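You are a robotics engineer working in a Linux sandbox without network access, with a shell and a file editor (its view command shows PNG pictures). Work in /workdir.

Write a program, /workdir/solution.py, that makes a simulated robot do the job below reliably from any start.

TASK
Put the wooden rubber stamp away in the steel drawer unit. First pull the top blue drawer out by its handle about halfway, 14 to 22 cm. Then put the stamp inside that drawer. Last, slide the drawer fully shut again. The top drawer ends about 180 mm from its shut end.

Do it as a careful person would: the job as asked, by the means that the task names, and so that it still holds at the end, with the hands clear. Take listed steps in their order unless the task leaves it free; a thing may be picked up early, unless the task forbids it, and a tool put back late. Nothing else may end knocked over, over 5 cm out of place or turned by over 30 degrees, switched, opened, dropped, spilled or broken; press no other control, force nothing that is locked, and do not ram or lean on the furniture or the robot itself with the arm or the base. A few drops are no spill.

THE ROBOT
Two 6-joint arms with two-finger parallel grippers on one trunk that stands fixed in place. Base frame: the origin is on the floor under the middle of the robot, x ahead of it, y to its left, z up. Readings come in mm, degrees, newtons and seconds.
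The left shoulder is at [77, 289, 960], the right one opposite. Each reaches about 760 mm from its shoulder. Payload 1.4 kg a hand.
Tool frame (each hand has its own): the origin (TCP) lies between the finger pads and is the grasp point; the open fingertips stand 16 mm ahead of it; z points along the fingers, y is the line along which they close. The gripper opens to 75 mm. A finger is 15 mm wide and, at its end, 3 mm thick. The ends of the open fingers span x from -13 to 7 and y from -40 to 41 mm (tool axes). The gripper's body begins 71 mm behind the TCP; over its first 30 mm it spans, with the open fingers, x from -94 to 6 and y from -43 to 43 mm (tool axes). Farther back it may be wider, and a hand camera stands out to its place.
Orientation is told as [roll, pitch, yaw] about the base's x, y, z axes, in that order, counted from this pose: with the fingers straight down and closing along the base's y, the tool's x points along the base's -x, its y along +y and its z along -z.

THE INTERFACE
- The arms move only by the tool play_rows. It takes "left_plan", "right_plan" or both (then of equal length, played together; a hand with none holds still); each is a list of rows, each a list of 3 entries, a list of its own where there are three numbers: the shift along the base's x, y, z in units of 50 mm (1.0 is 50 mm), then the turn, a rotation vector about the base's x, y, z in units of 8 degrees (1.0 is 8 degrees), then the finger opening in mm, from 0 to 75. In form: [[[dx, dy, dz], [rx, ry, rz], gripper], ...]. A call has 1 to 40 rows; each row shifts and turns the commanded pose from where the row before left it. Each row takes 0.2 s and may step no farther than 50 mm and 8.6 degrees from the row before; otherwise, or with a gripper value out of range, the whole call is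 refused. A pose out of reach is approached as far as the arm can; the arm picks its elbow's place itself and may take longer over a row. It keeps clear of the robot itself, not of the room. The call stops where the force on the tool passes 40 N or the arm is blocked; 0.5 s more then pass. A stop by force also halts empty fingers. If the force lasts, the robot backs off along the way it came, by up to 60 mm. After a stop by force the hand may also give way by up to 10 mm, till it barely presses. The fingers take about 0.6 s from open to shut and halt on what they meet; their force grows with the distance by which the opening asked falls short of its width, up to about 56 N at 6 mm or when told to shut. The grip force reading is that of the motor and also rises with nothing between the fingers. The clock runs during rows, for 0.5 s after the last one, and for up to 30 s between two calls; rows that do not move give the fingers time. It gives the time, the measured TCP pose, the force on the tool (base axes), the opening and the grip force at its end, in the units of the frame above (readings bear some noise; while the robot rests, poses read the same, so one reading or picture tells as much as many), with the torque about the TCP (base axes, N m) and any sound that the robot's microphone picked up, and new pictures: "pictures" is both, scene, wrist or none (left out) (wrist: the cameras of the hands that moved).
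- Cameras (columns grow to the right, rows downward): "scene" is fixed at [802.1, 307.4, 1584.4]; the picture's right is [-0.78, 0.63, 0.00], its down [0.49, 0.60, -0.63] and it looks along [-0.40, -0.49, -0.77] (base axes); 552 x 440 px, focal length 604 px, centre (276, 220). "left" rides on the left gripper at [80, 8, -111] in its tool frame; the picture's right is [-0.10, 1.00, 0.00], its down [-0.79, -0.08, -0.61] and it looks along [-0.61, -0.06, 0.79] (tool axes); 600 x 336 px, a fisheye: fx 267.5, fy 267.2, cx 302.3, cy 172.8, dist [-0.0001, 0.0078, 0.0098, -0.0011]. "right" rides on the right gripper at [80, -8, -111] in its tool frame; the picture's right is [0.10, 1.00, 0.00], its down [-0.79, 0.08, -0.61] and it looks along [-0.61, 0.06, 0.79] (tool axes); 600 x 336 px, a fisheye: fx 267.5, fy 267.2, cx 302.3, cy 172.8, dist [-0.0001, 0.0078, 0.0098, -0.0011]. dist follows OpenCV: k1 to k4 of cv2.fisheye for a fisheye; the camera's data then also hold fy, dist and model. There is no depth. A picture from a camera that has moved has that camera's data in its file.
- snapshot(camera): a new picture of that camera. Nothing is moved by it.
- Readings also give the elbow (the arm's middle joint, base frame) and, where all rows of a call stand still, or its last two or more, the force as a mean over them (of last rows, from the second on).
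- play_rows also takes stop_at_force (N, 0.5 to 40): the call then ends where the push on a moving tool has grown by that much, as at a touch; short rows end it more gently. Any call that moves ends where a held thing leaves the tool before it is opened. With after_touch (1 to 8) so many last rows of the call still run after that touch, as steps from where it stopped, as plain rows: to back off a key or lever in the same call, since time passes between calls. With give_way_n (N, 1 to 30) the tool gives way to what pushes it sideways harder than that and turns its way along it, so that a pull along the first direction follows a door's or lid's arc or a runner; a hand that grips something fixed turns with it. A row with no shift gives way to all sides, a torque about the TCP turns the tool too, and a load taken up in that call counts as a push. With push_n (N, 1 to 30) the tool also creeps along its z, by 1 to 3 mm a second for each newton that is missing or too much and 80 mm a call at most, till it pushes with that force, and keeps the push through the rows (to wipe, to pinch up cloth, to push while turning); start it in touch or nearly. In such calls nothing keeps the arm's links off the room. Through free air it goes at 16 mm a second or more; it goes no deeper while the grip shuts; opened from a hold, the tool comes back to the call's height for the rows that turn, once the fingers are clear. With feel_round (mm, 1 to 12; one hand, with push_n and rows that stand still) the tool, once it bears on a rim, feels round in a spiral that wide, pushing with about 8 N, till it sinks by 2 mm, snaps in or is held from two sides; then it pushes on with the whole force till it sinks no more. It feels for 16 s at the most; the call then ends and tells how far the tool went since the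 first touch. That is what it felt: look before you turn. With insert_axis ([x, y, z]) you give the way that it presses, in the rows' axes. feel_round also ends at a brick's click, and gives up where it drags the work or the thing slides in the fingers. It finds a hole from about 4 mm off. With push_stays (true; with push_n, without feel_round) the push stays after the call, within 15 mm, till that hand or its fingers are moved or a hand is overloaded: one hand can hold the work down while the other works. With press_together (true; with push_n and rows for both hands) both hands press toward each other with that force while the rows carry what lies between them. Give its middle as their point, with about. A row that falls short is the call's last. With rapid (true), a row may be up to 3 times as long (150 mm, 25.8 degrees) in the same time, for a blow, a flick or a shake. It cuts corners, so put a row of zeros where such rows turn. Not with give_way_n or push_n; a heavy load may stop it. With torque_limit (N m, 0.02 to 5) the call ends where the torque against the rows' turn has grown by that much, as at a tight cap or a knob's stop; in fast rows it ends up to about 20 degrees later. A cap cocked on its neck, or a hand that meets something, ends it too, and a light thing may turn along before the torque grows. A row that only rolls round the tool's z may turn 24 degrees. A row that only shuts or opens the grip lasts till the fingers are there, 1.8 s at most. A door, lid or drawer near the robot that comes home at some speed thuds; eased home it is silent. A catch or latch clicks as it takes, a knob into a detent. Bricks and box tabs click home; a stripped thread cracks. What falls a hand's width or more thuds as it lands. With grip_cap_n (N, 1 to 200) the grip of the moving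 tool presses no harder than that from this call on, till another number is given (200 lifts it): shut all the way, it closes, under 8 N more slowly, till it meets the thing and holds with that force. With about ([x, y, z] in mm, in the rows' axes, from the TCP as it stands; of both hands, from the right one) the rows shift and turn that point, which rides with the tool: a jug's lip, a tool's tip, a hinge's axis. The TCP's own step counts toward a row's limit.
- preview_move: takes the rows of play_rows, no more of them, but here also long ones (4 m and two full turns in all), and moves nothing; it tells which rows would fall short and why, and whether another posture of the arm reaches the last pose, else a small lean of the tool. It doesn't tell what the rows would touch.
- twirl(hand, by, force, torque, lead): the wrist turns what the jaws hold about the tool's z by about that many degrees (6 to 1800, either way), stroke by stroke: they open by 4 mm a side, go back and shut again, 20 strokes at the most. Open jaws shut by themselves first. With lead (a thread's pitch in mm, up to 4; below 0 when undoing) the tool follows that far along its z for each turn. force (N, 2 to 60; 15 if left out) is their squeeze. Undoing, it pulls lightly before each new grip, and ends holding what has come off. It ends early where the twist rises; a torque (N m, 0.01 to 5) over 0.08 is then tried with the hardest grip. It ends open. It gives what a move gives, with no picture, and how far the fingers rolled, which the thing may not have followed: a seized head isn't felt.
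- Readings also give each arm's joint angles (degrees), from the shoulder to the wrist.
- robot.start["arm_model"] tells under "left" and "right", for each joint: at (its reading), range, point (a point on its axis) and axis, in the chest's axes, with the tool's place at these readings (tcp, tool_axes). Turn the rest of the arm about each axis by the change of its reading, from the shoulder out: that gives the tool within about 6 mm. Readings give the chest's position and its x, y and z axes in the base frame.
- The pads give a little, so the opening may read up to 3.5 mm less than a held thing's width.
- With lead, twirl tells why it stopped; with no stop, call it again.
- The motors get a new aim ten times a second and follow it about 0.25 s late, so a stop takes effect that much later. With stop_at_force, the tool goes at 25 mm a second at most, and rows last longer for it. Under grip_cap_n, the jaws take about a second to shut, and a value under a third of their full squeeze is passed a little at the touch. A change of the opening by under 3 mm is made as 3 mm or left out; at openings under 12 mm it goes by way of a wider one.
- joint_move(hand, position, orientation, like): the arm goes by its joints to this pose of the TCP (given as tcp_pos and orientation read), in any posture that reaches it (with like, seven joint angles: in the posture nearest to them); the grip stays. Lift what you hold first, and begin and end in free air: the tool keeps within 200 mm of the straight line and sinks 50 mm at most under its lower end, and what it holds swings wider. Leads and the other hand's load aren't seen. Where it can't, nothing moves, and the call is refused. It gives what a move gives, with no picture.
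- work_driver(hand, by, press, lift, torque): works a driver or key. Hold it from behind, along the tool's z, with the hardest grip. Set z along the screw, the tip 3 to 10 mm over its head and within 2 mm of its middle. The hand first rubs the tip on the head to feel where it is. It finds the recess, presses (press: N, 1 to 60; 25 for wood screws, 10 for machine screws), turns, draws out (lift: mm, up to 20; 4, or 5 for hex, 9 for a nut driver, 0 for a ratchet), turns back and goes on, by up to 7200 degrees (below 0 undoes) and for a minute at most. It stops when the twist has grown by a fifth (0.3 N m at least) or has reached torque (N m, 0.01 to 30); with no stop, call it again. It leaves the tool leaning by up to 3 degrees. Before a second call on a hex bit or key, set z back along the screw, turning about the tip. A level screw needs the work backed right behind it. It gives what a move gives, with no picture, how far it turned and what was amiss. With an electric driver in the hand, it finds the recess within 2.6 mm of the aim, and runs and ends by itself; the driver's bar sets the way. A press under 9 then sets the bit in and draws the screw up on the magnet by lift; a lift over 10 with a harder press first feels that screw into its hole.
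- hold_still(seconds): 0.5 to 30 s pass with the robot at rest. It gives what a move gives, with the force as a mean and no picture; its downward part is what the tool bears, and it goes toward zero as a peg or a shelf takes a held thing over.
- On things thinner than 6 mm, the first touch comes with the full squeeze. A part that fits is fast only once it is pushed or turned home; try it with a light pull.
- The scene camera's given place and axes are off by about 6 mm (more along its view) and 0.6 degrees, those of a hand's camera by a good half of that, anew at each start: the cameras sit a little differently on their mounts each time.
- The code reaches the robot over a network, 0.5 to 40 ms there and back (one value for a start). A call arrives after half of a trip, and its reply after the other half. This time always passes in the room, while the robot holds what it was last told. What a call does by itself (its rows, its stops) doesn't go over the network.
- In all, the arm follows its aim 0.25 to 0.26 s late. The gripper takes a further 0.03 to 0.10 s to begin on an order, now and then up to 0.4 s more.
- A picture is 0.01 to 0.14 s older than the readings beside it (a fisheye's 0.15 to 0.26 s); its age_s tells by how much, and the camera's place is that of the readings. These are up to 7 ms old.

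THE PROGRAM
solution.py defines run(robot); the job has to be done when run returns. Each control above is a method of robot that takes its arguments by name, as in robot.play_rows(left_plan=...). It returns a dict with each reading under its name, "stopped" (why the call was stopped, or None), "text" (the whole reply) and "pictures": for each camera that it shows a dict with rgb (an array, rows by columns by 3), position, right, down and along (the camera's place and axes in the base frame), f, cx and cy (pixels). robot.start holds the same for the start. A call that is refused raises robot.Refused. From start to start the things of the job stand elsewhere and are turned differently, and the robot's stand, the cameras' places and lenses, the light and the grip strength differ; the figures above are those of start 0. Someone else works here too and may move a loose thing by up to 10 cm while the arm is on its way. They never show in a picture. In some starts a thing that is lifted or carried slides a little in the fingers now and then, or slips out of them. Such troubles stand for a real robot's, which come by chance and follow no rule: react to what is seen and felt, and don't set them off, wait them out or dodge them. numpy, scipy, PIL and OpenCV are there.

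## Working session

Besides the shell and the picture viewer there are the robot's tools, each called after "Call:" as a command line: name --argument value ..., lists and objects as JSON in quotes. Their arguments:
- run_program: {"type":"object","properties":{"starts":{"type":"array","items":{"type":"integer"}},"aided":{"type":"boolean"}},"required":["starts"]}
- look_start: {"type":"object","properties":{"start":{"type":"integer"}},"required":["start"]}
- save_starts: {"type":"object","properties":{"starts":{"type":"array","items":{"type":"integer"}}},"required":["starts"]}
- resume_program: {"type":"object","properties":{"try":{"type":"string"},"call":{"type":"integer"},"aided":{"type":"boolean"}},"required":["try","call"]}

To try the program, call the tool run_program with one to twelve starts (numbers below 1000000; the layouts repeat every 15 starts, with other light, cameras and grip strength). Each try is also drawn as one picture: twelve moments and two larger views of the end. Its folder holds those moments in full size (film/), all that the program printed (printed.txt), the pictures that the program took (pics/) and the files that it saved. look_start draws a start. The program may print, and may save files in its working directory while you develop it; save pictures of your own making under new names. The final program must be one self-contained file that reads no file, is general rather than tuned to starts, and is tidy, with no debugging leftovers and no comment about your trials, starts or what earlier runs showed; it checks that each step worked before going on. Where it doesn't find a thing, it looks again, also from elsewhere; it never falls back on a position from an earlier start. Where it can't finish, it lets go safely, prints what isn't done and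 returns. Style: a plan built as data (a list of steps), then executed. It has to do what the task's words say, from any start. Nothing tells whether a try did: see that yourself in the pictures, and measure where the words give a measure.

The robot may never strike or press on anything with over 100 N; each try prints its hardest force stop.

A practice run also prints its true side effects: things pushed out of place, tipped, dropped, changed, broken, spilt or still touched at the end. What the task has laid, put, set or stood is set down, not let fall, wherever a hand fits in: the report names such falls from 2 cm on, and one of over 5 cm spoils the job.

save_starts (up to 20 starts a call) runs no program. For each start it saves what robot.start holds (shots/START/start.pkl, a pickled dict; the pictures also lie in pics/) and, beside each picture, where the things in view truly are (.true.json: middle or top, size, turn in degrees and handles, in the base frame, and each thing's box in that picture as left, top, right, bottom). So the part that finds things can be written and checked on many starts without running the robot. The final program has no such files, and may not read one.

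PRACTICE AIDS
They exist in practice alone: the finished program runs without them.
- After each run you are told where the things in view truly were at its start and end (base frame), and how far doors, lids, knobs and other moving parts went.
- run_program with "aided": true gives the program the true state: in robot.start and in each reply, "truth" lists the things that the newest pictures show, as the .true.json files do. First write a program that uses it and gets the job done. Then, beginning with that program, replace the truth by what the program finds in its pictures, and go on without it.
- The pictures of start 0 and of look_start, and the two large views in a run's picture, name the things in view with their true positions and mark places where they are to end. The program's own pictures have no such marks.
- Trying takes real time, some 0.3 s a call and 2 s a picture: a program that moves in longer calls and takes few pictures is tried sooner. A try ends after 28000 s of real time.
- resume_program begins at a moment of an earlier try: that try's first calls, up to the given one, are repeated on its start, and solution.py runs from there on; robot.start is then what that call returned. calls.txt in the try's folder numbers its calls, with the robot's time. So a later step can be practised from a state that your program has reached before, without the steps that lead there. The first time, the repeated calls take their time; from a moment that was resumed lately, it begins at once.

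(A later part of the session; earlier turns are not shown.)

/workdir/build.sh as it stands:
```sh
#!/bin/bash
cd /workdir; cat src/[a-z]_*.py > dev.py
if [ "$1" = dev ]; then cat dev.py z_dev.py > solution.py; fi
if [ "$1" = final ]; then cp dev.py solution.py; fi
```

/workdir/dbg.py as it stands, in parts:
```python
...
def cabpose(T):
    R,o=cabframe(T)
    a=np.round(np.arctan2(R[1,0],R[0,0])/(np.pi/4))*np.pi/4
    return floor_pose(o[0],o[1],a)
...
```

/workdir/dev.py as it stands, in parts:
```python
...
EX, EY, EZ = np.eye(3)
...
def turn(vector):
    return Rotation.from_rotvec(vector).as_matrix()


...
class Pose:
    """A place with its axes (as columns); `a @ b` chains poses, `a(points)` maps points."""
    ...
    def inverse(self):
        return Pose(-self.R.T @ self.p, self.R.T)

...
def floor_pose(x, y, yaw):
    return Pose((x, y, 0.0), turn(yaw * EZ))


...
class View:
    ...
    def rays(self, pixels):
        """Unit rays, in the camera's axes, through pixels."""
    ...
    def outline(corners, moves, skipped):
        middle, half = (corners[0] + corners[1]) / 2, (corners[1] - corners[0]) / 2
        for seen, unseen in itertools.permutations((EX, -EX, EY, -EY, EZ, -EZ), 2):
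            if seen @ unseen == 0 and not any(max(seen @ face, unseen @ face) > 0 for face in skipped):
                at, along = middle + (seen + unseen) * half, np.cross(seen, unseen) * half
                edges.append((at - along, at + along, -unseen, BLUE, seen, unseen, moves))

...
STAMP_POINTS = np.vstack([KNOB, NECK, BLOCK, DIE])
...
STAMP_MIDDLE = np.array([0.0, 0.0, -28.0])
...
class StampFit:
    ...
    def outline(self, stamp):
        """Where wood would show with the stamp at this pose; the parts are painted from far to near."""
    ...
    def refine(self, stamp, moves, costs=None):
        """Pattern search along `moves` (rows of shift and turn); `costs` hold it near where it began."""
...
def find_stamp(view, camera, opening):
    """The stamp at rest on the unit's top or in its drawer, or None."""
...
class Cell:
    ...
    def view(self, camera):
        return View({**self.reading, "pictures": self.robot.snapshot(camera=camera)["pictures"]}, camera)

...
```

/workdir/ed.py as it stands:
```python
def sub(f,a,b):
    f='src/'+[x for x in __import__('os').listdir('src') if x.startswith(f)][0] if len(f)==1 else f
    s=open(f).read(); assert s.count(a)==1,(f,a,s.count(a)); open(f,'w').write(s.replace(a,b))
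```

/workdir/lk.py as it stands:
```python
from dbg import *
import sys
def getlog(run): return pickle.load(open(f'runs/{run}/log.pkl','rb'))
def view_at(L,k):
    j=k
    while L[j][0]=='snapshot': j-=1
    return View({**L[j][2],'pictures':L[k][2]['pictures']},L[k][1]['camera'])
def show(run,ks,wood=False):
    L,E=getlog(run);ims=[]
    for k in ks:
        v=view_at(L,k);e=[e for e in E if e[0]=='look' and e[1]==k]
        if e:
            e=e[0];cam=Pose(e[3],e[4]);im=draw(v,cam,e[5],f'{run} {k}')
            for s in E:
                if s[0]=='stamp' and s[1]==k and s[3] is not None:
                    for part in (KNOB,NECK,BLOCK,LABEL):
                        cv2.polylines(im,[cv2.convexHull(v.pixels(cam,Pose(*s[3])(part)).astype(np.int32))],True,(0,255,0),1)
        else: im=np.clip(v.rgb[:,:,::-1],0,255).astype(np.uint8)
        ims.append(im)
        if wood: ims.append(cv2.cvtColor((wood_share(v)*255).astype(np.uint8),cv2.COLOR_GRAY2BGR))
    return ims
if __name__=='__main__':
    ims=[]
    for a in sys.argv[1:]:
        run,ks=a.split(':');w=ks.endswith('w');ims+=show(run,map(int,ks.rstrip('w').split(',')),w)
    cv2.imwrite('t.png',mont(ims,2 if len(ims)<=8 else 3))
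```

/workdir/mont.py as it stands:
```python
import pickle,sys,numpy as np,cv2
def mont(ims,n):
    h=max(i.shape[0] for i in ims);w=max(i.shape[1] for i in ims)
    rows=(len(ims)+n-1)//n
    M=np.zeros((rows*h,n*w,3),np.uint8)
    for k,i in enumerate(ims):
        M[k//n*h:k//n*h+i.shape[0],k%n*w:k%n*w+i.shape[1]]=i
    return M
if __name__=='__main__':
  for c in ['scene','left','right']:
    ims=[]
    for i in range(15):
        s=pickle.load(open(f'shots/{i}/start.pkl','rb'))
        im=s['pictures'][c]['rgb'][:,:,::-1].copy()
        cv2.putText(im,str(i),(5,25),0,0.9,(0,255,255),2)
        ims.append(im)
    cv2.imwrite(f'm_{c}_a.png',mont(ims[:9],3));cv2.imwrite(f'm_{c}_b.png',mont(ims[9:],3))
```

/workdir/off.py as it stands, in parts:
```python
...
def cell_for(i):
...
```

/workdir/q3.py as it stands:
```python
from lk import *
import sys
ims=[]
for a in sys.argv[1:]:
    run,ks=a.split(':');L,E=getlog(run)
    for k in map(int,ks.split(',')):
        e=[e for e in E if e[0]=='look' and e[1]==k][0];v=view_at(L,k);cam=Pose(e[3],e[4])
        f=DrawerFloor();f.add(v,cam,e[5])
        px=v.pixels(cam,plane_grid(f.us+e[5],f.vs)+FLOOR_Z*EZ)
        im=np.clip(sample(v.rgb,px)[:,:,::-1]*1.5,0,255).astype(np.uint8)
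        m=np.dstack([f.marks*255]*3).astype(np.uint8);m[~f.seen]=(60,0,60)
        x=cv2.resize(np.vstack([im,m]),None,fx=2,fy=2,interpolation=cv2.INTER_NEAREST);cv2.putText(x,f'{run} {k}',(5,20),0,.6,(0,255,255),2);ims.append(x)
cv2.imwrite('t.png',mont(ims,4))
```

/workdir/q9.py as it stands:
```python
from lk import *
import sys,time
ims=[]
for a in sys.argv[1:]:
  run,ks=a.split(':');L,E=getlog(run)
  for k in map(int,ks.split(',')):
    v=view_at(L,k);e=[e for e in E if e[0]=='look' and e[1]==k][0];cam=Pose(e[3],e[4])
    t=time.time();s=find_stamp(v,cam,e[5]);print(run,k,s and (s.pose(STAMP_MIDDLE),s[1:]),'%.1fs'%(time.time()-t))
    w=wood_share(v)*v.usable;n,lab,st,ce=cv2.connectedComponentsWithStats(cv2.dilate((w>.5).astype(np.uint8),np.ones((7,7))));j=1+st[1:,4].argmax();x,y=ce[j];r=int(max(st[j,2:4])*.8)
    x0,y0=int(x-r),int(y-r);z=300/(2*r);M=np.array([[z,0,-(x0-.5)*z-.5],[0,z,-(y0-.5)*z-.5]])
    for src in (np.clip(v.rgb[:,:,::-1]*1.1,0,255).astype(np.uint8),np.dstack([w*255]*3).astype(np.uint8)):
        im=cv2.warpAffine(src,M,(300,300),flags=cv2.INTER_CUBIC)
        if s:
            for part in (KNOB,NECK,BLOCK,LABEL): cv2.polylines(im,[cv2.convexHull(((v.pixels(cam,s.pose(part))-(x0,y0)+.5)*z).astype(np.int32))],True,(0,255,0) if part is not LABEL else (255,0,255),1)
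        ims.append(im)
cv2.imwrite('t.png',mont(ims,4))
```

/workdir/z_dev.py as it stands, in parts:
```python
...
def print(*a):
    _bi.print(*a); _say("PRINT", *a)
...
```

```bash
cd /workdir && cat > e7.py <<'EOF'
from ed import sub
sub('e','''        """The stamp at rest on a level surface, with its middle under the middle of the patch."""
        axes = turn(yaw * EZ) @ rest
        middle = axes @ STAMP_MIDDLE
        height = support_z - (STAMP_POINTS @ axes.T)[:, 2].min() + middle[2]
        ray = self.camera.R @ self.view.rays(self.middle)
        return Pose(self.camera.p + ray * (height - self.camera.p[2]) / min(ray[2], -1e-3) - middle, axes)
''','''        """The stamp at rest on a level surface, with the middle of its outline on that of the patch."""
        axes = turn(yaw * EZ) @ rest
        middle = axes @ STAMP_MIDDLE
        height = support_z - (STAMP_POINTS @ axes.T)[:, 2].min() + middle[2]

        def under(pixel):
            ray = self.camera.R @ self.view.rays(pixel)
            return Pose(self.camera.p + ray * (height - self.camera.p[2]) / min(ray[2], -1e-3) - middle, axes)

        drawn = self.outline(under(self.middle)) * self.seen
        return under(self.middle + (centroid(self.wood) - centroid(drawn)) / self.zoom if drawn.any() else self.middle)
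''')
sub('e','''class StampFit:''','''def centroid(image):
    moments = cv2.moments(image)
    return np.array([moments["m10"], moments["m01"]]) / (moments["m00"] + 1e-6)


class StampFit:''')
sub('e','''            for guess in sorted(guesses, key=self.overlap)[-2:]:
                stamp, overlap = self.refine(guess, moves, (0, 0, 0, 0.004))
''','''            overlaps = np.array([self.overlap(guess) for guess in guesses])
            peaks = overlaps * (overlaps >= np.maximum(np.roll(overlaps, 1), np.roll(overlaps, -1)))
            for index in np.argsort(peaks + overlaps)[-3 if kind == "standing" else -2:]:
                stamp, overlap = self.refine(guesses[index], moves, (0, 0, 0, 0.004))
''')
EOF
python e7.py && ./build.sh && export OMP_NUM_THREADS=1 && python q9.py 011_start17:31 011_start28:39,42,76 011_start19:57 011_start29:31,34; cat dbg.py off.py
```

```text
011_start17 31 (array([-292.9,  -18. ,  779. ]), ('standing', False, np.float64(0.9192330241203308), 1.0, np.float64(165.00079747094188))) 0.3s
011_start28 39 (array([-185.8,   30.2,  776.5]), ('standing', False, np.float64(0.8902801283287048), 1.0, np.float64(156.6351255129849))) 0.3s
011_start28 42 (array([-185.8,   32.2,  777.2]), ('standing', False, np.float64(0.8890253963470459), 1.0, np.float64(129.86961204462722))) 0.4s
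011_start28 76 (array([  16.6, -111.8,  559.3]), ('on its side', True, np.float64(0.7112285313606262), 1.0, np.float64(427.9613187388379))) 0.4s
011_start19 57 (array([ 39.7, -62.2, 557.9]), ('on its side', True, np.float64(0.7030575432777405), 0.9064527750015259, np.float64(390.8872989773422))) 0.3s
011_start29 31 (array([-229.3,  -65.1,  780.2]), ('standing', False, np.float64(0.8084215701126098), 1.0, np.float64(161.23688579942066))) 0.3s
011_start29 34 (array([-225.5,  -66.8,  780.9]), ('standing', False, np.float64(0.803045598223114), 1.0, np.float64(130.7124844910039))) 0.5s
from common import *
import dev
from dev import *
np.set_printoptions(precision=1,suppress=True,linewidth=170)
def cabpose(T):
    R,o=cabframe(T)
    a=np.round(np.arctan2(R[1,0],R[0,0])/(np.pi/4))*np.pi/4
    return floor_pose(o[0],o[1],a)
def truth(r):
    return {t['name']:t for t in r['truth'] if 'centre' in t}
def draw(view,cam,op,txt='',k=1):
    im=np.clip(view.rgb[:,:,::-1],0,255).astype(np.uint8).copy()
    im[view.usable==0]=im[view.usable==0]//2+np.array([40,0,40],np.uint8)
    im=cv2.resize(im,None,fx=k,fy=k,interpolation=cv2.INTER_CUBIC)
    e=EdgePoints(view,cam,op,6)
    for p,kd in zip(e.pixels,e.kind):
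        cv2.circle(im,tuple(np.round(((p+.5)*k-.5)*4).astype(int)),4,[(0,0,255),(0,255,255),(255,0,255)][kd],-1,8,2)
    cv2.putText(im,txt,(5,20),0,0.6,(0,255,255),2)
    return im
from dbg import *
import os,time,copy
class FakeRobot:
    class Refused(Exception): pass
    def __init__(s,start): s.start=start
    def snapshot(s,camera): return s.start
_fu=dev.find_unit
def cell_for(i):
    s,T=load(i);c=Cell(FakeRobot(s));f=f'cache/{i}.pkl';os.makedirs('cache',exist_ok=True)
    def fu(views):
        if not os.path.exists(f):
            r=_fu(views);pickle.dump(((r[0].p,r[0].R),[(v.name,k.p,k.R,w) for v,k,w in r[1]]),open(f,'wb'))
        a,b=pickle.load(open(f,'rb'));V={v.name:v for v in views}
        return Pose(*a),[(V[n],Pose(p,R),w) for n,p,R,w in b]
    dev.find_unit=fu;dev.find_stamp=find_stamp;survey(c);return c,T
```

View /workdir/t.png

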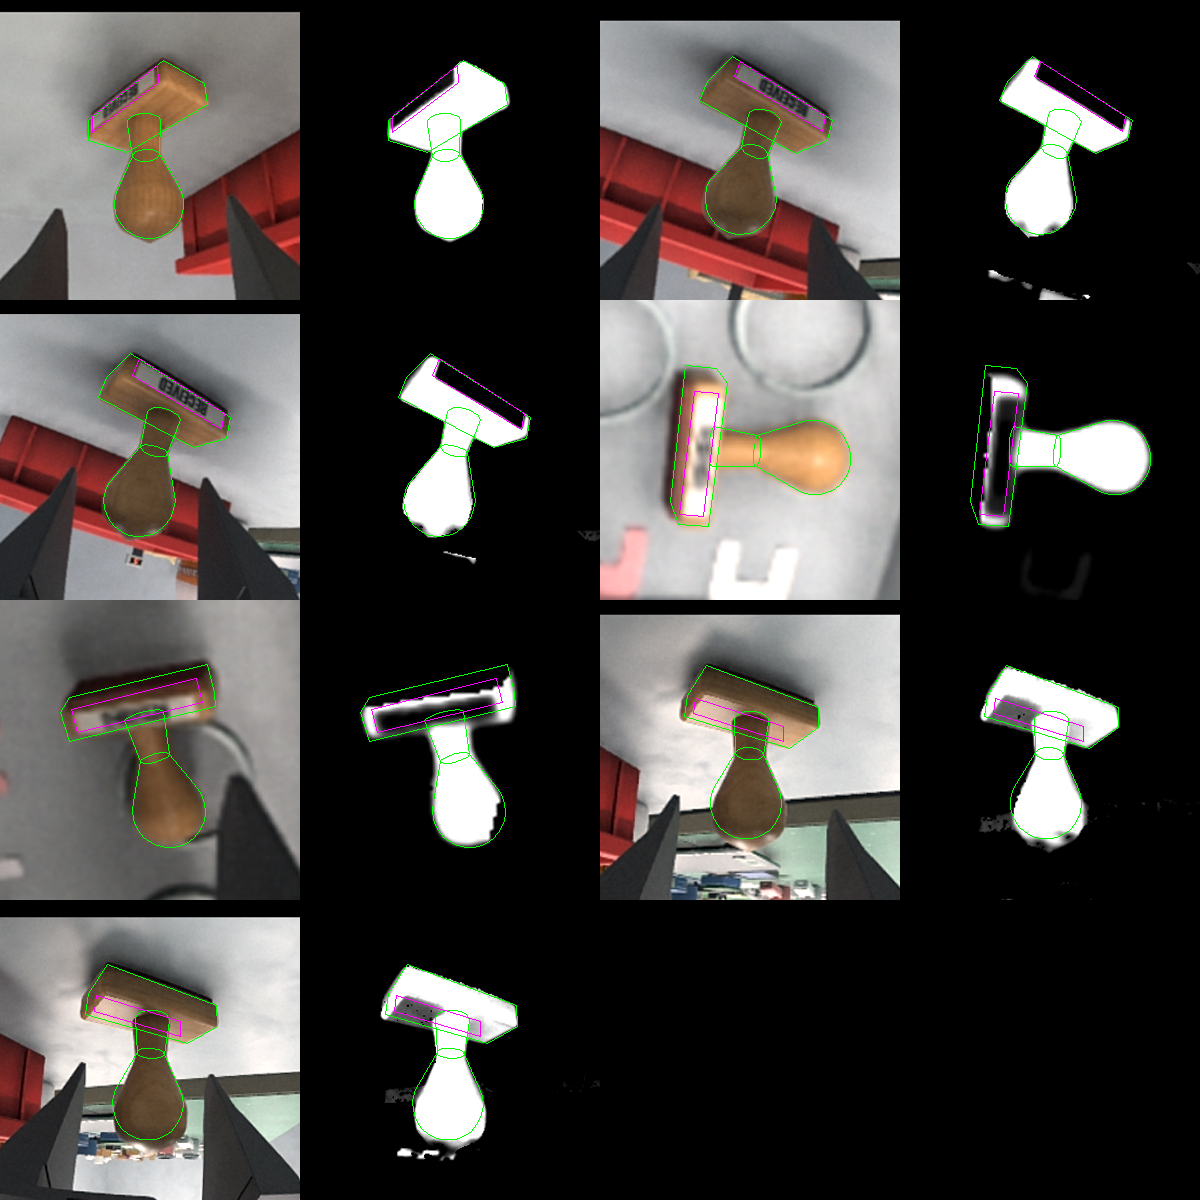

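```bash
cd /workdir && cat > q10.py <<'EOF'
from off import *
import sys
def mid(p):
    c=p(STAMP_POINTS);return (c.min(0)+c.max(0))/2
for i in range(20):
    c,T=cell_for(i);U=cabpose(T);t=[x for x in (T if isinstance(T,list) else T.values()) if x['name']=='rubber stamp']
    s=c.stamp
    print(i,s and (s.rest,'ov %.2f seen %.2f'%(s.overlap,s.share_seen),mid(s.pose)-U.inverse()(t[0]['centre'])))
EOF
export OMP_NUM_THREADS=1; cat common.py; python q10.py
```

```text
import pickle,json,numpy as np,cv2
from mont import mont
def load(i):
    s=pickle.load(open(f'shots/{i}/start.pkl','rb'))
    T={}
    for c in ['scene','left','right']:
        for t in json.load(open(f'shots/{i}/pics/000_{c}.true.json'))['things']:
            T[t['name']]=t
    return s,T
def cabframe(T):
    d=T['top drawer'];u=np.array(d['axis'],float);u/=np.linalg.norm(u)
    h=np.array(d['handles'][0],float)-u*d['now'];z=np.array([0,0,1.])
    R=np.stack([u,np.cross(z,u),z],1)
    return R,np.array([h[0],h[1],0])
def proj(p,P):
    R=np.stack([p['right'],p['down'],p['along']])
    Q=(P-np.array(p['position']))@R.T
    if p.get('model')=='fisheye':
        r=np.hypot(Q[...,0],Q[...,1])+1e-9;th=np.arctan2(r,Q[...,2]);k=p['dist']
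        td=th*(1+k[0]*th**2+k[1]*th**4+k[2]*th**6+k[3]*th**8)
        return np.stack([p['cx']+p['f']*td*Q[...,0]/r,p['cy']+p['fy']*td*Q[...,1]/r],-1)
    return np.stack([p['cx']+p['f']*Q[...,0]/Q[...,2],p['cy']+p['f']*Q[...,1]/Q[...,2]],-1)
def rect(p,P):
    uv=proj(p,P).astype(np.float32)
    return cv2.remap(np.ascontiguousarray(p['rgb'][:,:,::-1]),uv[...,0],uv[...,1],cv2.INTER_CUBIC)
0 ('standing', 'ov 0.92 seen 1.00', array([-0.6,  0.2, -0. ]))
1 ('standing', 'ov 0.91 seen 1.00', array([  4.7, -11.2,  -0.8]))
2 ('standing', 'ov 0.85 seen 1.00', array([-2.6, -0.1, -0.8]))
3 ('standing', 'ov 0.89 seen 1.00', array([-1.6,  1.7, -0.2]))
4 ('standing', 'ov 0.89 seen 1.00', array([-2. ,  0.7, -0.2]))
5 ('standing', 'ov 0.88 seen 1.00', array([-8.9, -3.4, -0.6]))
6 ('standing', 'ov 0.89 seen 1.00', array([ 0.9,  1.3, -0.3]))
7 ('standing', 'ov 0.90 seen 1.00', array([-0.5,  0.1,  0. ]))
8 ('standing', 'ov 0.89 seen 1.00', array([-14.6, -25.8,   0. ]))
9 ('standing', 'ov 0.92 seen 1.00', array([-2.9,  1.9,  0. ]))
10 ('standing', 'ov 0.92 seen 1.00', array([ 15.5, -14.6,   0.3]))
11 ('standing', 'ov 0.90 seen 1.00', array([-1.1, -0.3,  0. ]))
12 ('standing', 'ov 0.91 seen 1.00', array([-1.3,  0.5,  0. ]))
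13 ('standing', 'ov 0.93 seen 1.00', array([15.3, -1. ,  0.3]))
14 ('standing', 'ov 0.91 seen 1.00', array([ 0.2, -0.1, -0.3]))
15 ('standing', 'ov 0.92 seen 1.00', array([-2.4,  1.5, -0.6]))
16 ('standing', 'ov 0.89 seen 1.00', array([-13.6,  -0.3,  -0.9]))
17 ('standing', 'ov 0.82 seen 1.00', array([ 1.6,  2. , -0.2]))
18 ('standing', 'ov 0.91 seen 1.00', array([-1.7,  3.1,  0.3]))
19 ('standing', 'ov 0.91 seen 1.00', array([-2.5,  0.8, -0.2]))
```

```bash
cd /workdir && cat > q11.py <<'EOF'
from lk import *
import sys,glob,os
def mid(p):
    c=p(STAMP_POINTS);return (c.min(0)+c.max(0))/2
for run in sys.argv[1:]:
    run=os.path.basename(run);L,E=getlog(run)
    d=[t for t in L[0][2]['truth'] if t['name']=='top drawer' and 'axis' in t][0];a=np.round(np.arctan2(d["axis"][1], d["axis"][0]) / (np.pi / 4)) * np.pi / 4
    U=floor_pose(d["handles"][0][0], d["handles"][0][1], a)
    for e in E:
        if e[0]!='look': continue
        k=e[1];v=view_at(L,k);cam=Pose(e[3],e[4])
        t=[t for t in L[k][2].get('truth',[]) if t['name']=='rubber stamp' and 'centre' in t]
        s=find_stamp(v,cam,e[5])
        tp=t and U.inverse()(t[0]['centre'])
        if s or t: print(run,k,'w%.0f'%L[k-1][2][v.name+'_width'],s and (s.rest,s.in_drawer,'ov %.2f seen %.2f d %.0f'%(s.overlap,s.share_seen,s.distance)),(mid(s.pose)-tp) if s and t else tp)
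EOF
export OMP_NUM_THREADS=1; python q11.py runs/011_start{17,18,19,20,21,22} > o1.txt & python q11.py runs/011_start{23,25,26,27,28,29} > o2.txt; wait; cat o1.txt o2.txt | grep -v " w2[6-9] " | cut -c5-130
```

```text
start17 7 w34 ('standing', False, 'ov 0.67 seen 1.00 d 567') [-83.9  -4.3   0. ]
start17 10 w34 None [-292.   -20.5  784. ]
start17 13 w34 None [-292.   -20.5  784. ]
start17 23 w34 ('standing', False, 'ov 0.85 seen 1.00 d 441') [-8.8  4.7  0.8]
start17 28 w66 ('standing', False, 'ov 0.92 seen 1.00 d 200') [-0.   1.2 -0.2]
start17 31 w66 ('standing', False, 'ov 0.92 seen 1.00 d 165') [-0.9  2.5  0. ]
start17 36 w66 ('standing', False, 'ov 0.92 seen 1.00 d 131') [0.3 2.4 0.5]
start17 64 w50 None [ 44.5 116.7 584. ]
start17 68 w50 ('standing', True, 'ov 0.91 seen 0.98 d 449') [ 2.4  1.6 -0.9]
start17 72 w0 None [ 44.5 116.7 584. ]
start17 75 w0 None [ 44.5 116.7 584. ]
start17 87 w0 None [-137.9  116.7  584. ]
start18 7 w34 ('standing', False, 'ov 0.59 seen 1.00 d 397') [ 66.2 -82.6   0.7]
start18 10 w34 None [-242.5  164.8  784. ]
start18 13 w34 None [-242.5  164.8  784. ]
start18 23 w34 None [-242.5  164.8  784. ]
start18 28 w66 ('standing', False, 'ov 0.95 seen 1.00 d 208') [ 2.6  3.7 -3.1]
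start18 34 w66 ('standing', False, 'ov 0.93 seen 1.00 d 167') [ 1.4 -4.2  0. ]
start18 38 w66 ('standing', False, 'ov 0.94 seen 1.00 d 130') [ 4.9 -3.8  0.7]
start18 67 w50 ('standing', True, 'ov 0.92 seen 1.00 d 316') [-0.  -0.1 -0.8]
start18 71 w0 None [ 31.1 128.7 584. ]
start18 74 w0 None [ 31.1 128.7 584. ]
start18 77 w0 None [ 31.1 128.7 584. ]
start18 86 w0 None [-152.7  128.7  584. ]
start19 7 w34 None [-116.  -36.  784.]
start19 10 w34 None [-116.  -36.  784.]
start19 20 w34 ('standing', False, 'ov 0.93 seen 0.05 d 284') [-2.6 -2.1 -0. ]
start19 25 w66 ('standing', False, 'ov 0.95 seen 1.00 d 200') [ 2.8 -3.1 -3.3]
start19 29 w66 ('standing', False, 'ov 0.95 seen 1.00 d 163') [ 2.2 -3.7 -4.6]
start19 32 w66 ('standing', False, 'ov 0.96 seen 0.99 d 134') [ 2.4 -4.3 -4.5]
start19 57 w50 ('on its side', True, 'ov 0.70 seen 0.91 d 391') [-6.7  0.3 -4.9]
start19 60 w0 None [ 43. -65. 564.]
start19 64 w0 None [ 43. -65. 564.]
start19 67 w0 None [ 43. -65. 564.]
start19 78 w0 None [-140.  -65.  564.]
start20 7 w34 ('standing', False, 'ov 0.92 seen 0.70 d 280') [-4.6 -0.5  0.4]
start20 10 w34 ('on its side', False, 'ov 0.75 seen 0.62 d 255') [-21.7  21.2 -22.7]
start20 13 w34 None [-157.7   16.3  784. ]
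start20 23 w34 ('standing', False, 'ov 0.90 seen 1.00 d 326') [-1.4  2.  -0.9]
start20 28 w66 ('standing', False, 'ov 0.93 seen 1.00 d 197') [ 0.2  0.6 -1. ]
start20 31 w66 ('standing', False, 'ov 0.94 seen 1.00 d 164') [-0.3  1.  -1.4]
start20 35 w66 ('standing', False, 'ov 0.95 seen 1.00 d 135') [ 0.1  1.3 -1.5]
start20 62 w51 ('standing', True, 'ov 0.90 seen 1.00 d 311') [-0.6  1.3 -0.7]
start20 66 w0 None [ 39.6 130.1 584. ]
start20 69 w0 None [ 39.6 130.1 584. ]
start20 72 w0 None [ 39.6 130.1 584. ]
start20 82 w0 None [-140.   130.1  584. ]
start21 7 w34 ('standing', False, 'ov 0.92 seen 0.98 d 274') [-3.5  1.9  0.4]
start21 10 w34 ('standing', False, 'ov 0.72 seen 0.98 d 318') [-38.1  49.8   0.2]
start21 13 w34 None [-104.  120.  784.]
start21 21 w34 None [-104.  120.  784.]
start21 29 w34 None [-104.  120.  784.]
start21 34 w66 ('standing', False, 'ov 0.94 seen 1.00 d 198') [-1.   0.3 -0.3]
start21 37 w66 ('standing', False, 'ov 0.94 seen 1.00 d 164') [-1.1  0.8 -0.9]
start21 41 w66 ('standing', False, 'ov 0.95 seen 1.00 d 133') [-1.   0.4 -1.1]
start21 69 w50 ('standing', True, 'ov 0.92 seen 1.00 d 305') [ 0.3  0.2 -1.1]
start21 73 w0 ('on its end', True, 'ov 0.76 seen 1.00 d 313') [ -4.8 -11.   -8.5]
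start21 76 w0 None [ 30. 135. 584.]
start21 87 w0 None [-134.  136.  584.]
start22 7 w34 ('standing', False, 'ov 0.92 seen 0.95 d 315') [-11.4   2.6   0.1]
start22 10 w34 None [-126.6   57.3  784. ]
start22 13 w34 None [-126.6   57.3  784. ]
start22 23 w34 ('standing', False, 'ov 0.91 seen 1.00 d 276') [-3.  -2.7 -0.8]
start22 28 w66 ('standing', False, 'ov 0.94 seen 1.00 d 209') [ 0.9 -3.  -0.3]
start22 32 w66 ('standing', False, 'ov 0.95 seen 1.00 d 159') [ 1.6 -2.1  1.6]
start22 35 w66 ('standing', False, 'ov 0.95 seen 1.00 d 135') [ 0.1 -3.5 -0.6]
start22 63 w50 ('standing', True, 'ov 0.92 seen 1.00 d 313') [ 4.5  0.5 -0.7]
start22 66 w0 None [ 41.7 129.4 584. ]
start22 69 w0 None [ 41.7 129.4 584. ]
start22 81 w0 None [-139.3  129.4  584. ]
start23 7 w34 None [-227.   -81.3  784. ]
start23 10 w34 None [-227.   -81.3  784. ]
start23 13 w34 None [-227.   -81.3  784. ]
start23 23 w34 ('standing', False, 'ov 0.90 seen 1.00 d 430') [-5.  -0.5 -0.3]
start23 28 w66 ('standing', False, 'ov 0.95 seen 1.00 d 208') [-0.6  1.5  0. ]
start23 31 w66 ('standing', False, 'ov 0.95 seen 1.00 d 164') [-0.   2.7 -0.7]
start23 34 w66 ('standing', False, 'ov 0.95 seen 0.98 d 131') [-1.1  4.3  0.7]
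start23 64 w50 ('standing', True, 'ov 0.92 seen 1.00 d 320') [-1.3  1.8 -1.8]
start23 67 w0 None [ 30.4 130.8 584. ]
start23 70 w0 None [ 30.4 130.8 584. ]
start23 73 w0 None [ 30.4 130.8 584. ]
start23 84 w0 None [-152.   130.8  584. ]
start25 7 w34 None [-67.9  96.2 784. ]
start25 10 w34 None [-67.9  96.2 784. ]
start25 13 w34 None [-67.9  96.2 784. ]
start25 23 w34 ('standing', False, 'ov 0.86 seen 1.00 d 226') [-1.   5.6 -4.2]
start25 28 w66 ('standing', False, 'ov 0.93 seen 1.00 d 203') [ 2.  -0.2 -0.7]
start25 31 w66 ('standing', False, 'ov 0.95 seen 1.00 d 164') [ 1.8 -0.5  0.7]
start25 34 w66 ('standing', False, 'ov 0.96 seen 1.00 d 133') [ 0.5 -1.2  0.4]
start25 60 w50 ('standing', True, 'ov 0.91 seen 1.00 d 321') [-6.8  2.3 -1.1]
start25 64 w0 ('standing', True, 'ov 0.76 seen 0.03 d 382') [-38.1  30.5   0. ]
start25 67 w0 None [ 41.  101.8 584. ]
start25 70 w0 None [ 41.  101.8 584. ]
start25 79 w0 None [-139.3  102.5  584. ]
start26 7 w34 None [-161.   -2.  784.]
start26 10 w34 None [-161.   -2.  784.]
start26 21 w75 None [-161.   -2.  784.]
start26 25 w66 ('standing', False, 'ov 0.92 seen 1.00 d 192') [ 2.  -3.5 -1.4]
start26 29 w66 ('standing', False, 'ov 0.90 seen 1.00 d 159') [ 4.3 -4.4 -3.7]
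start26 32 w66 ('standing', False, 'ov 0.84 seen 1.00 d 131') [ 6.1 -3.  -6.4]
start26 39 w30 ('on its end', False, 'ov 0.86 seen 0.98 d 167') [ -5.  -14.8 -43.5]
start26 42 w30 None [ 43. -73. 822.]
start26 45 w30 None [ 47. -78. 735.]
start26 48 w30 ('on its end', True, 'ov 0.58 seen 1.00 d 218') [ -0.8 -23.8 -80.6]
start26 62 w50 ('standing', True, 'ov 0.89 seen 1.00 d 319') [  1.5   0.5 -10.1]
start26 65 w0 None [ 44. -83. 596.]
start26 69 w0 None [ 44. -83. 596.]
start26 72 w0 None [ 44. -83. 596.]
start26 81 w0 None [-138.  -83.  596.]
start27 7 w34 None [-80.6 104.7 784. ]
start27 10 w34 None [-80.6 104.7 784. ]
start27 13 w34 None [-80.6 104.7 784. ]
start27 23 w34 None [-80.6 104.7 784. ]
start27 28 w66 ('standing', False, 'ov 0.93 seen 1.00 d 201') [ 1.4 -2.9  1.5]
start27 34 w66 ('standing', False, 'ov 0.94 seen 1.00 d 160') [ 1.4 -3.3  2.8]
start27 38 w66 ('standing', False, 'ov 0.95 seen 1.00 d 134') [ 1.1 -1.  -3.7]
start27 65 w50 ('standing', True, 'ov 0.89 seen 1.00 d 323') [ 1.4 -1.2 -1.9]
start27 69 w0 ('standing', True, 'ov 0.61 seen 1.00 d 437') [-4.1  0.6 -0.2]
start27 72 w0 None [ 24.7 130.8 584. ]
start27 75 w0 None [ 24.7 130.8 584. ]
start27 85 w0 None [-156.3  130.8  584. ]
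start28 7 w34 ('standing', False, 'ov 0.88 seen 1.00 d 315') [-7.4  1.3 -0.2]
start28 10 w34 ('standing', False, 'ov 0.86 seen 0.42 d 310') [-18.5   6.4   0.1]
start28 13 w34 None [-184.   30.  784.]
start28 22 w34 None [-184.   30.  784.]
start28 30 w34 ('on its side', False, 'ov 0.79 seen 0.49 d 431') [  8.2   9.1 -23.2]
start28 35 w66 ('standing', False, 'ov 0.89 seen 1.00 d 198') [ 0.2 -0.8 -1.1]
start28 39 w66 ('standing', False, 'ov 0.89 seen 1.00 d 157') [-1.8  0.2 -2.5]
start28 42 w66 ('standing', False, 'ov 0.89 seen 1.00 d 130') [-1.8  2.2 -1.8]
start28 66 w50 None [  16. -118.  561.]
start28 70 w50 ('on its side', True, 'ov 0.64 seen 1.00 d 541') [-1.5 -0.6 -1.4]
start28 73 w50 ('on its side', True, 'ov 0.64 seen 1.00 d 546') [-5.4  4.1  1.1]
start28 76 w50 ('on its side', True, 'ov 0.71 seen 1.00 d 428') [-1.   2.6 -0.5]
start28 79 w50 ('on its end', True, 'ov 0.90 seen 0.55 d 393') [ 3.8 25.9 15.2]
start28 83 w0 None [  16. -118.  561.]
start28 86 w0 None [  16. -118.  561.]
start28 91 w0 None [  16. -118.  561.]
start28 95 w0 None [  16. -118.  561.]
start28 98 w0 None [  16. -118.  561.]
start28 108 w0 None [-164. -118.  561.]
start29 7 w34 ('standing', False, 'ov 0.86 seen 1.00 d 422') [-17.5  -4.9   0. ]
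start29 10 w34 None [-218.5  -61.5  784. ]
start29 13 w34 None [-218.5  -61.5  784. ]
start29 23 w34 ('standing', False, 'ov 0.83 seen 0.93 d 455') [-29.3 -29.5   0.9]
start29 28 w66 ('standing', False, 'ov 0.81 seen 1.00 d 214') [-13.4  -3.    1.1]
start29 31 w66 ('standing', False, 'ov 0.81 seen 1.00 d 161') [-10.9  -3.6   1.2]
start29 34 w66 ('standing', False, 'ov 0.80 seen 1.00 d 131') [-7.  -5.3  1.9]
start29 60 w50 None [ 48.1  97.6 584. ]
start29 64 w50 ('standing', True, 'ov 0.92 seen 1.00 d 363') [ 3.5 -0.3  0. ]
start29 68 w0 None [ 48.1  97.6 584. ]
start29 71 w0 None [ 48.1  97.6 584. ]
start29 80 w0 None [-134.4   97.6  584. ]
```

```bash
cd /workdir && for s in 28 19 26; do echo == $s; sed -n '/plan_pick/,/plan_push/p' runs/011_start$s/trace.txt | sed -e 's/array//g' -e 's/np.float64//g' | cut -c1-175 | grep -v route | tail -42 | head -34; done; python q3.py 011_start28:30 011_start19:20 011_start26:21 011_start29:23
```

```text
== 28
  LOOK 51 True n76 s0.89 m0.85 op 182.4 true 179.8 shift [-0.7  9.6 -3.2] twist [ 1.4 -1.7  0.2] 0.9s
  FOLLOW [ 29.  -70.8 808.8] ov 0.79 in tool [-7.8 -3.8  0. ] tilt 15.9 true [ 27. -63. 811.] 0.0s
52 r t89.6 at [ 27.  -84.2 763.9] lag [-2.3  1.6  3.3] 0.9d F [-1.  -1.3  2.5] w 27.4 op 179.8  
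53 r t90.3 at [ 28.5 -83.5 754.5] lag [-2.3  1.8  2.7] 0.9d F [0.7 1.2 1.8] w 27.4 op 179.8  
54 r t91.0 at [ 28.7 -83.4 754.1] lag [-2.1  1.9  2.3] 0.7d F [0.2 0.4 1.6] w 27.4 op 179.8  
  LOOK 55 True n90 s0.93 m0.90 op 182.4 true 179.8 shift [-2.  11.8 -3.8] twist [ 1.2 -1.7  0.4] 0.6s
  FOLLOW [ 28.4 -77.8 735.5] ov 0.79 in tool [-8.5 -3.7  0.4] tilt 13.1 true [ 28. -70. 738.] 0.0s
56 r t93.6 at [ 31.6 -82.1 680.7] lag [0.7 3.3 0.2] 0.5d F [1.7 2.2 2.2] w 27.4 op 179.8  
57 r t94.3 at [ 31.6 -82.1 680.7] lag [0.7 3.3 0.2] 0.5d F [1.7 2.1 2.5] w 27.4 op 179.8  
  LOOK 58 False n17 s0.80 m0.63 op 182.4 true 179.8 shift [-2.  11.8 -3.8] twist [ 1.2 -1.7  0.4] 0.5s
  FOLLOW [ 32.7 -80.7 661.7] ov 0.70 in tool [-9.4 -3.7  2.6] tilt 13.4 true [ 31. -70. 665.] 0.0s
59 r t96.5 at [ 29.1 -84.  628.7] lag [1.  2.7 1.1] 0.5d F [2.7 1.6 2.6] w 27.4 op 179.8  
60 r t97.7 at [ 29.1 -83.9 612.4] lag [1.  2.8 1.6] 0.5d F [2.4 2.  3. ] w 27.4 op 179.8  
61 r t98.8 at [ 25.1 -87.4 612.1] lag [-3.1 -0.6  5.3] 0.7d F [1.6 2.  4.2] w 27.4 op 179.8  
62 r t99.5 at [ 24.9 -87.6 612.6] lag [-0.2 -0.2  0.5] 0.1d F [0.9 0.8 1. ] w 27.4 op 179.8  
63 r t100.6 at [ 24.7 -87.4 612.5] lag [-0.4  0.   0.4] 0.1d F [1.  1.  1.2] w 50.4 op 179.8  
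64 r t104.0 at [ 28.8 -84.8 796. ] lag [ 4.1  2.6 -8.9] 0.9d F [-0.1  0.4 -2.3] w 50.4 op 179.8  
65 r t104.7 at [ 28.7 -84.9 796.1] lag [ 4.   2.5 -8.8] 0.9d F [ 0.3  1.1 -2.5] w 50.4 op 179.8  
  LOOK 66 True n81 s0.91 m0.86 op 182.4 true 179.8 shift [-1.  11.5 -3.7] twist [ 1.2 -1.6  0.3] 0.6s
  STAMP right None true [  16. -118.  561.] 0.0s
  STAMP scene None true [  16. -118.  561.] 0.1s
  plan_view ['right', (([ 74.5, 147.7, 840. ]), 'z', [0.0, 0.0, -1.0], 'x', [0.17, 0.98, 0.0])] 0.0s
68 r t108.0 at [ 73.6 145.1 836.5] lag [-0.9 -2.7 -3.5] 0.1d F [-2.7 -1.9 -1.7] w 50.4 op 179.8  
69 r t108.8 at [ 73.6 145.  836.4] lag [-0.9 -2.8 -3.6] 0.2d F [-2.6 -2.2 -1.6] w 50.4 op 179.8  
  LOOK 70 True n80 s0.77 m0.70 op 182.4 true 179.8 shift [2.5 9.6 2. ] twist [-0.1 -0.2  0.3] 0.9s
  STAMP right None true [  16. -118.  561.] 0.1s
  plan_view ['right', (([-109.3,  125.5,  880. ]), 'z', [-0.13, -0.22, -0.97], 'x', [0.48, 0.84, -0.26])] 0.0s
71 r t112.5 at [-108.6  124.2  883.3] lag [ 0.7 -1.3  3.3] 0.7d F [4.7 0.8 0.1] w 50.4 op 179.8  
72 r t113.3 at [-108.6  124.2  883.2] lag [ 0.7 -1.3  3.2] 0.7d F [ 4.7  1.2 -0.5] w 50.4 op 179.8  
  LOOK 73 True n82 s0.78 m0.83 op 182.4 true 179.8 shift [3.  4.8 1.7] twist [-0.2 -1.3 -0. ] 0.8s
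  STAMP right None true [  16. -118.  561.] 0.2s
  plan_view ['right', (([ 48.5,   0. , 840. ]), 'z', [0.0, 0.0, -1.0], 'x', [1.0, -0.0, 0.0])] 0.0s
74 r t117.3 at [ 48.9   1.  834.5] lag [ 0.5  1.  -5.5] 0.6d F [-0.2  0.9 -0.9] w 50.4 op 179.8  
75 r t118.0 at [ 48.8   0.9 834.5] lag [ 0.4  0.9 -5.5] 0.6d F [-3.4 -1.3 -1. ] w 50.4 op 179.8  
== 19
26 r t60.8 at [-110.2  -46.2  836.1] lag [ 0.7 -3.4  3.9] 0.9d F [0.4 0.1 2. ] w 65.8 op 182.7  
27 r t61.5 at [-109.5  -41.9  832.1] lag [ 1.1 -1.6  2.4] 0.6d F [-0.7 -1.1  0.8] w 65.8 op 182.7  
28 r t62.2 at [-109.5  -41.9  832.1] lag [ 1.1 -1.6  2.4] 0.6d F [-0.1 -0.5 -0.1] w 65.8 op 182.7  
  LOOK 29 True n50 s0.74 m0.92 op 181.2 true 182.7 shift [ 2.1 -4.5 -4.5] twist [-3.1  1.9  0.9] 0.5s
  STAMP right (([-114.3,  -40.2,  778.3]), 'standing', False, 0.95, 1.0) true [-116.  -36.  784.] 0.2s
30 r t64.5 at [-113.3  -37.7  798.8] lag [ 1.8 -2.9  4.2] 0.9d F [-0.1 -0.2  1.3] w 65.8 op 182.7  
31 r t65.2 at [-113.3  -37.7  798.8] lag [ 1.8 -2.9  4.2] 0.9d F [0.7 0.2 2.9] w 65.8 op 182.7  
  LOOK 32 True n44 s0.73 m0.93 op 181.2 true 182.7 shift [ 2.5 -5.  -4.2] twist [-3.   1.8  0.8] 0.5s
  FOLLOW [-113.5  -41.4  777.4] ov 0.97 in tool [-3.2 -0.7 -2. ] tilt 0.7 true [-116.  -36.  784.] 0.0s
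33 r t66.5 at [-113.2  -37.2  795.7] lag [ 2.3 -2.4  3.1] 0.9d F [0.9 0.2 1.3] w 65.8 op 182.7  
34 r t67.6 at [-114.   -36.5  794.4] lag [ 1.5 -1.7  1.8] 0.3d F [-0.1  0.   1.2] w 28.4 op 182.7  
35 r t69.1 at [-114.5  -33.5  823.2] lag [ 1.   1.3 -5.2] 0.8d F [ 1.4 -0.2 -2.8] w 28.4 op 182.7  
36 r t69.9 at [-114.5  -36.1  828.6] lag [ 0.6  1.1 -5.3] 0.8d F [ 0.1 -1.1 -1.9] w 28.4 op 182.7  
37 r t70.6 at [-114.5  -36.1  828.6] lag [ 0.6  1.1 -5.3] 0.8d F [ 1.  -0.2 -1.9] w 28.4 op 182.7  
  LOOK 38 True n56 s0.75 m0.91 op 181.2 true 182.7 shift [ 2.1 -4.8 -4.8] twist [-2.8  1.9  0.9] 0.5s
  FOLLOW [-114.3  -41.8  809.1] ov 0.97 in tool [-4.8  0.6 -5.5] tilt 1.2 true [-117.  -35.  818.] 0.0s
  plan_set_down [(([ 43.9,   5.8, 602.9]), 'z', [-0.09, 0.2, -0.98], 'x', [0.26, 0.95, 0.17]), 0.5, 1.33] 0.2s
  plan_carry 30 0.1s
39 r t74.3 at [ 40.7   5.4 830. ] lag [-3.3 -0.5 -1.9] 0.6d F [ 0.   1.5 -0.3] w 28.4 op 182.7  
40 r t75.0 at [ 40.8   5.5 830. ] lag [-3.2 -0.4 -1.9] 0.6d F [-0.1 -0.1 -1.1] w 28.4 op 182.7  
  LOOK 41 True n75 s0.73 m0.67 op 181.2 true 182.7 shift [ 0.8 -2.8 -7.1] twist [-2.6  2.   1.6] 0.9s
  FOLLOW [ 39.6   0.9 808.4] ov 0.96 in tool [-5.6  0.7 -5.2] tilt 0.8 true [ 40.   5. 819.] 0.0s
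42 r t78.1 at [ 45.5   2.6 756.8] lag [-1.5 -3.7  2.1] 0.7d F [-1.1  0.4  1.2] w 28.4 op 182.7  
43 r t78.8 at [ 44.8   4.1 754.3] lag [-1.  -4.8  2.7] 0.8d F [ 0.9 -1.1  0.6] w 28.4 op 182.7  
44 r t79.6 at [ 44.4   4.6 753.9] lag [-1.4 -4.3  2.3] 0.7d F [-0.2  0.4  1.2] w 28.4 op 182.7  
  LOOK 45 True n61 s0.73 m0.58 op 181.2 true 182.7 shift [-0.5 -2.4 -4.1] twist [-3.   1.3  1.6] 0.6s
  FOLLOW [ 44.1  -1.4 737.9] ov 0.96 in tool [-5.4  0.6 -5.5] tilt 1.7 true [ 45.   1. 745.] 0.0s
46 r t82.3 at [ 44.5   9.6 681.5] lag [-0.8 -0.6  1. ] 0.3d F [-1.2  2.3  1.9] w 28.4 op 182.7  
47 r t83.0 at [ 44.5   9.6 681.5] lag [-0.8 -0.6  1. ] 0.3d F [-0.9  1.7  1.8] w 28.4 op 182.7  
  LOOK 48 True n64 s0.96 m0.99 op 181.2 true 182.7 shift [-1.2 -2.4 -3.1] twist [-3.2  1.6  1.5] 0.5s
  FOLLOW [ 43.4   3.1 663.5] ov 0.95 in tool [-5.6  0.3 -5.2] tilt 0.4 true [ 46.   6. 669.] 0.0s
49 r t85.3 at [ 44.4   6.  629. ] lag [-0.3 -0.4  2.1] 0.4d F [0.  1.7 3.5] w 28.4 op 182.7  
50 r t86.7 at [ 44.9   4.7 611. ] lag [ 0.2 -1.7  1.9] 0.4d F [-0.6  1.2  3.6] w 28.4 op 182.7  
51 r t87.8 at [ 44.8   4.8 609.3] lag [ 0.1 -1.6  4.2] 0.3d F [-0.9  0.9  4.3] w 28.4 op 182.7  
== 26
30 r t57.7 at [-155.9   -5.   799.2] lag [-3.1 -1.   3.8] 0.4d F [-0.6  0.3  2.2] w 66.0 op 182.3  
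31 r t58.5 at [-155.8   -4.8  799.1] lag [-3.  -0.8  3.7] 0.4d F [-0.7  0.1  2.3] w 66.0 op 182.3  
  LOOK 32 True n39 s0.77 m0.80 op 185.8 true 182.3 shift [ -5.7 -14.1 -13.9] twist [-1.1 -0.7 -2.3] 0.6s
  FOLLOW [-155.5   -9.8  773.4] ov 0.91 in tool [ 0.3 -2.1 -3.8] tilt 5.7 true [-161.   -2.  784.] 0.0s
33 r t59.8 at [-150.6   -1.1  788.8] lag [ 0.4  0.7 -0.6] 0.9d F [-1.1 -2.1 -1.3] w 66.0 op 182.3  
34 r t60.5 at [-151.2   -0.   790.3] lag [ 2.6  2.4 -2.3] 1.1d F [-0.6  0.3 -2.3] w 66.0 op 182.3  
35 r t61.2 at [-153.5   -3.5  792.7] lag [ 2.5  0.5 -2. ] 0.7d F [ 1.   0.7 -1.5] w 66.0 op 182.3  
36 r t62.6 at [-154.5   -3.7  793.8] lag [ 1.5  0.3 -0.9] 0.7d F [-0.9 -1.1 -1. ] w 29.8 op 182.3  
37 r t64.1 at [-152.8   -1.2  830.1] lag [ 3.2  2.7 -5.5] 0.9d F [ 1.4  0.5 -2.7] w 29.8 op 182.3  
38 r t64.8 at [-152.9   -1.3  830.1] lag [ 3.1  2.6 -5.5] 0.9d F [ 0.3  0.3 -2.2] w 29.8 op 182.3  
  LOOK 39 True n51 s0.77 m0.84 op 185.8 true 182.3 shift [ -6.7 -14.7  -8.7] twist [-1.6  0.5 -1.7] 0.5s
  FOLLOW [-155.1   -9.7  814.3] ov 0.95 in tool [-2.4  0.  -3.7] tilt 6.2 true [-158.   -1.  821.] 0.0s
  plan_set_down [(([ 43.7, -72.5, 606.4]), 'z', [0.01, 0.01, -1.0], 'x', [0.0, 1.0, 0.01]), 0.39, 1.4] 0.2s
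  plan_carry 30 0.1s
40 r t69.0 at [ 39.3 -73.4 835.6] lag [-4.4 -1.   0.2] 0.3d F [-1.1  2.6 -0.4] w 29.8 op 182.3  
41 r t69.7 at [ 39.3 -73.5 835.7] lag [-4.4 -1.1  0.3] 0.3d F [-1.3  3.  -1.2] w 29.8 op 182.3  
  LOOK 42 True n60 s0.71 m0.66 op 185.8 true 182.3 shift [-2.3 -7.7  2.4] twist [-2.8  0.9 -1.7] 1.1s
  FOLLOW [ 45.4 -74.4 826.8] ov 0.95 in tool [-1.5 -0.4 -4.8] tilt 7.2 true [ 43. -73. 822.] 0.0s
43 r t73.1 at [ 46.5 -72.2 759.1] lag [-1.6 -0.9  2.9] 0.6d F [0.2 2.  0.8] w 29.8 op 182.3  
44 r t73.8 at [ 46.4 -72.2 759.2] lag [-1.7 -0.9  3. ] 0.6d F [-0.3  1.3  1.2] w 29.8 op 182.3  
  LOOK 45 True n76 s0.92 m0.98 op 185.8 true 182.3 shift [-1.5 -5.8  3.4] twist [-2.4  0.9 -1.5] 0.6s
  FOLLOW [ 48.9 -77.5 739.9] ov 0.95 in tool [-2.  -0.4 -4.3] tilt 6.0 true [ 47. -78. 735.] 0.0s
46 r t76.5 at [ 45.2 -71.6 686.8] lag [-0.2 -0.   3.4] 0.4d F [0.2 1.4 1.1] w 29.8 op 182.3  
47 r t77.3 at [ 45.2 -71.6 686.8] lag [-0.2 -0.   3.4] 0.4d F [0.1 2.  1.2] w 29.8 op 182.3  
  LOOK 48 True n56 s0.90 m0.98 op 185.8 true 182.3 shift [-1.  -5.3  2.1] twist [-2.5  0.7 -1.3] 0.5s
  FOLLOW [ 47.4 -78.2 665.4] ov 0.95 in tool [-1.8 -0.8 -4.6] tilt 6.3 true [ 46. -80. 661.] 0.0s
49 r t79.6 at [ 43.4 -72.1 630.8] lag [-0.5  0.3  2.7] 0.4d F [0.1 3.1 1.2] w 29.8 op 182.3  
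50 r t80.9 at [ 43.3 -73.6 620.5] lag [-0.6 -1.2  9.7] 0.8d F [0.2 3.2 8.4] w 29.8 op 182.3  
51 r t82.0 at [ 43.4 -73.8 620.3] lag [-0.5 -1.4 13.5] 0.9d F [ 0.2  3.4 12.2] w 29.8 op 182.3  
52 r t83.1 at [ 42.9 -72.9 619.8] lag [-1.  -0.5 17. ] 1.2d F [ 0.7  3.9 13.2] w 29.8 op 182.4  
53 r t84.3 at [ 43.  -73.1 619.8] lag [-0.9 -0.7 21. ] 1.5d F [ 0.2  4.8 15.6] w 29.8 op 182.4  
54 r t85.4 at [ 43.  -73.3 619.8] lag [-0.9 -0.9 25. ] 1.9d F [-0.3  3.9 19. ] w 29.8 op 182.4  
55 r t86.5 at [ 43.4 -73.3 619.7] lag [-0.5 -0.9 28.9] 2.3d F [-0.4  3.4 20.9] w 29.8 op 182.4  
56 r t87.6 at [ 43.3 -73.5 619.7] lag [-0.6 -1.1 32.9] 2.9d F [-0.3  4.4 24.9] w 29.8 op 182.4  
```

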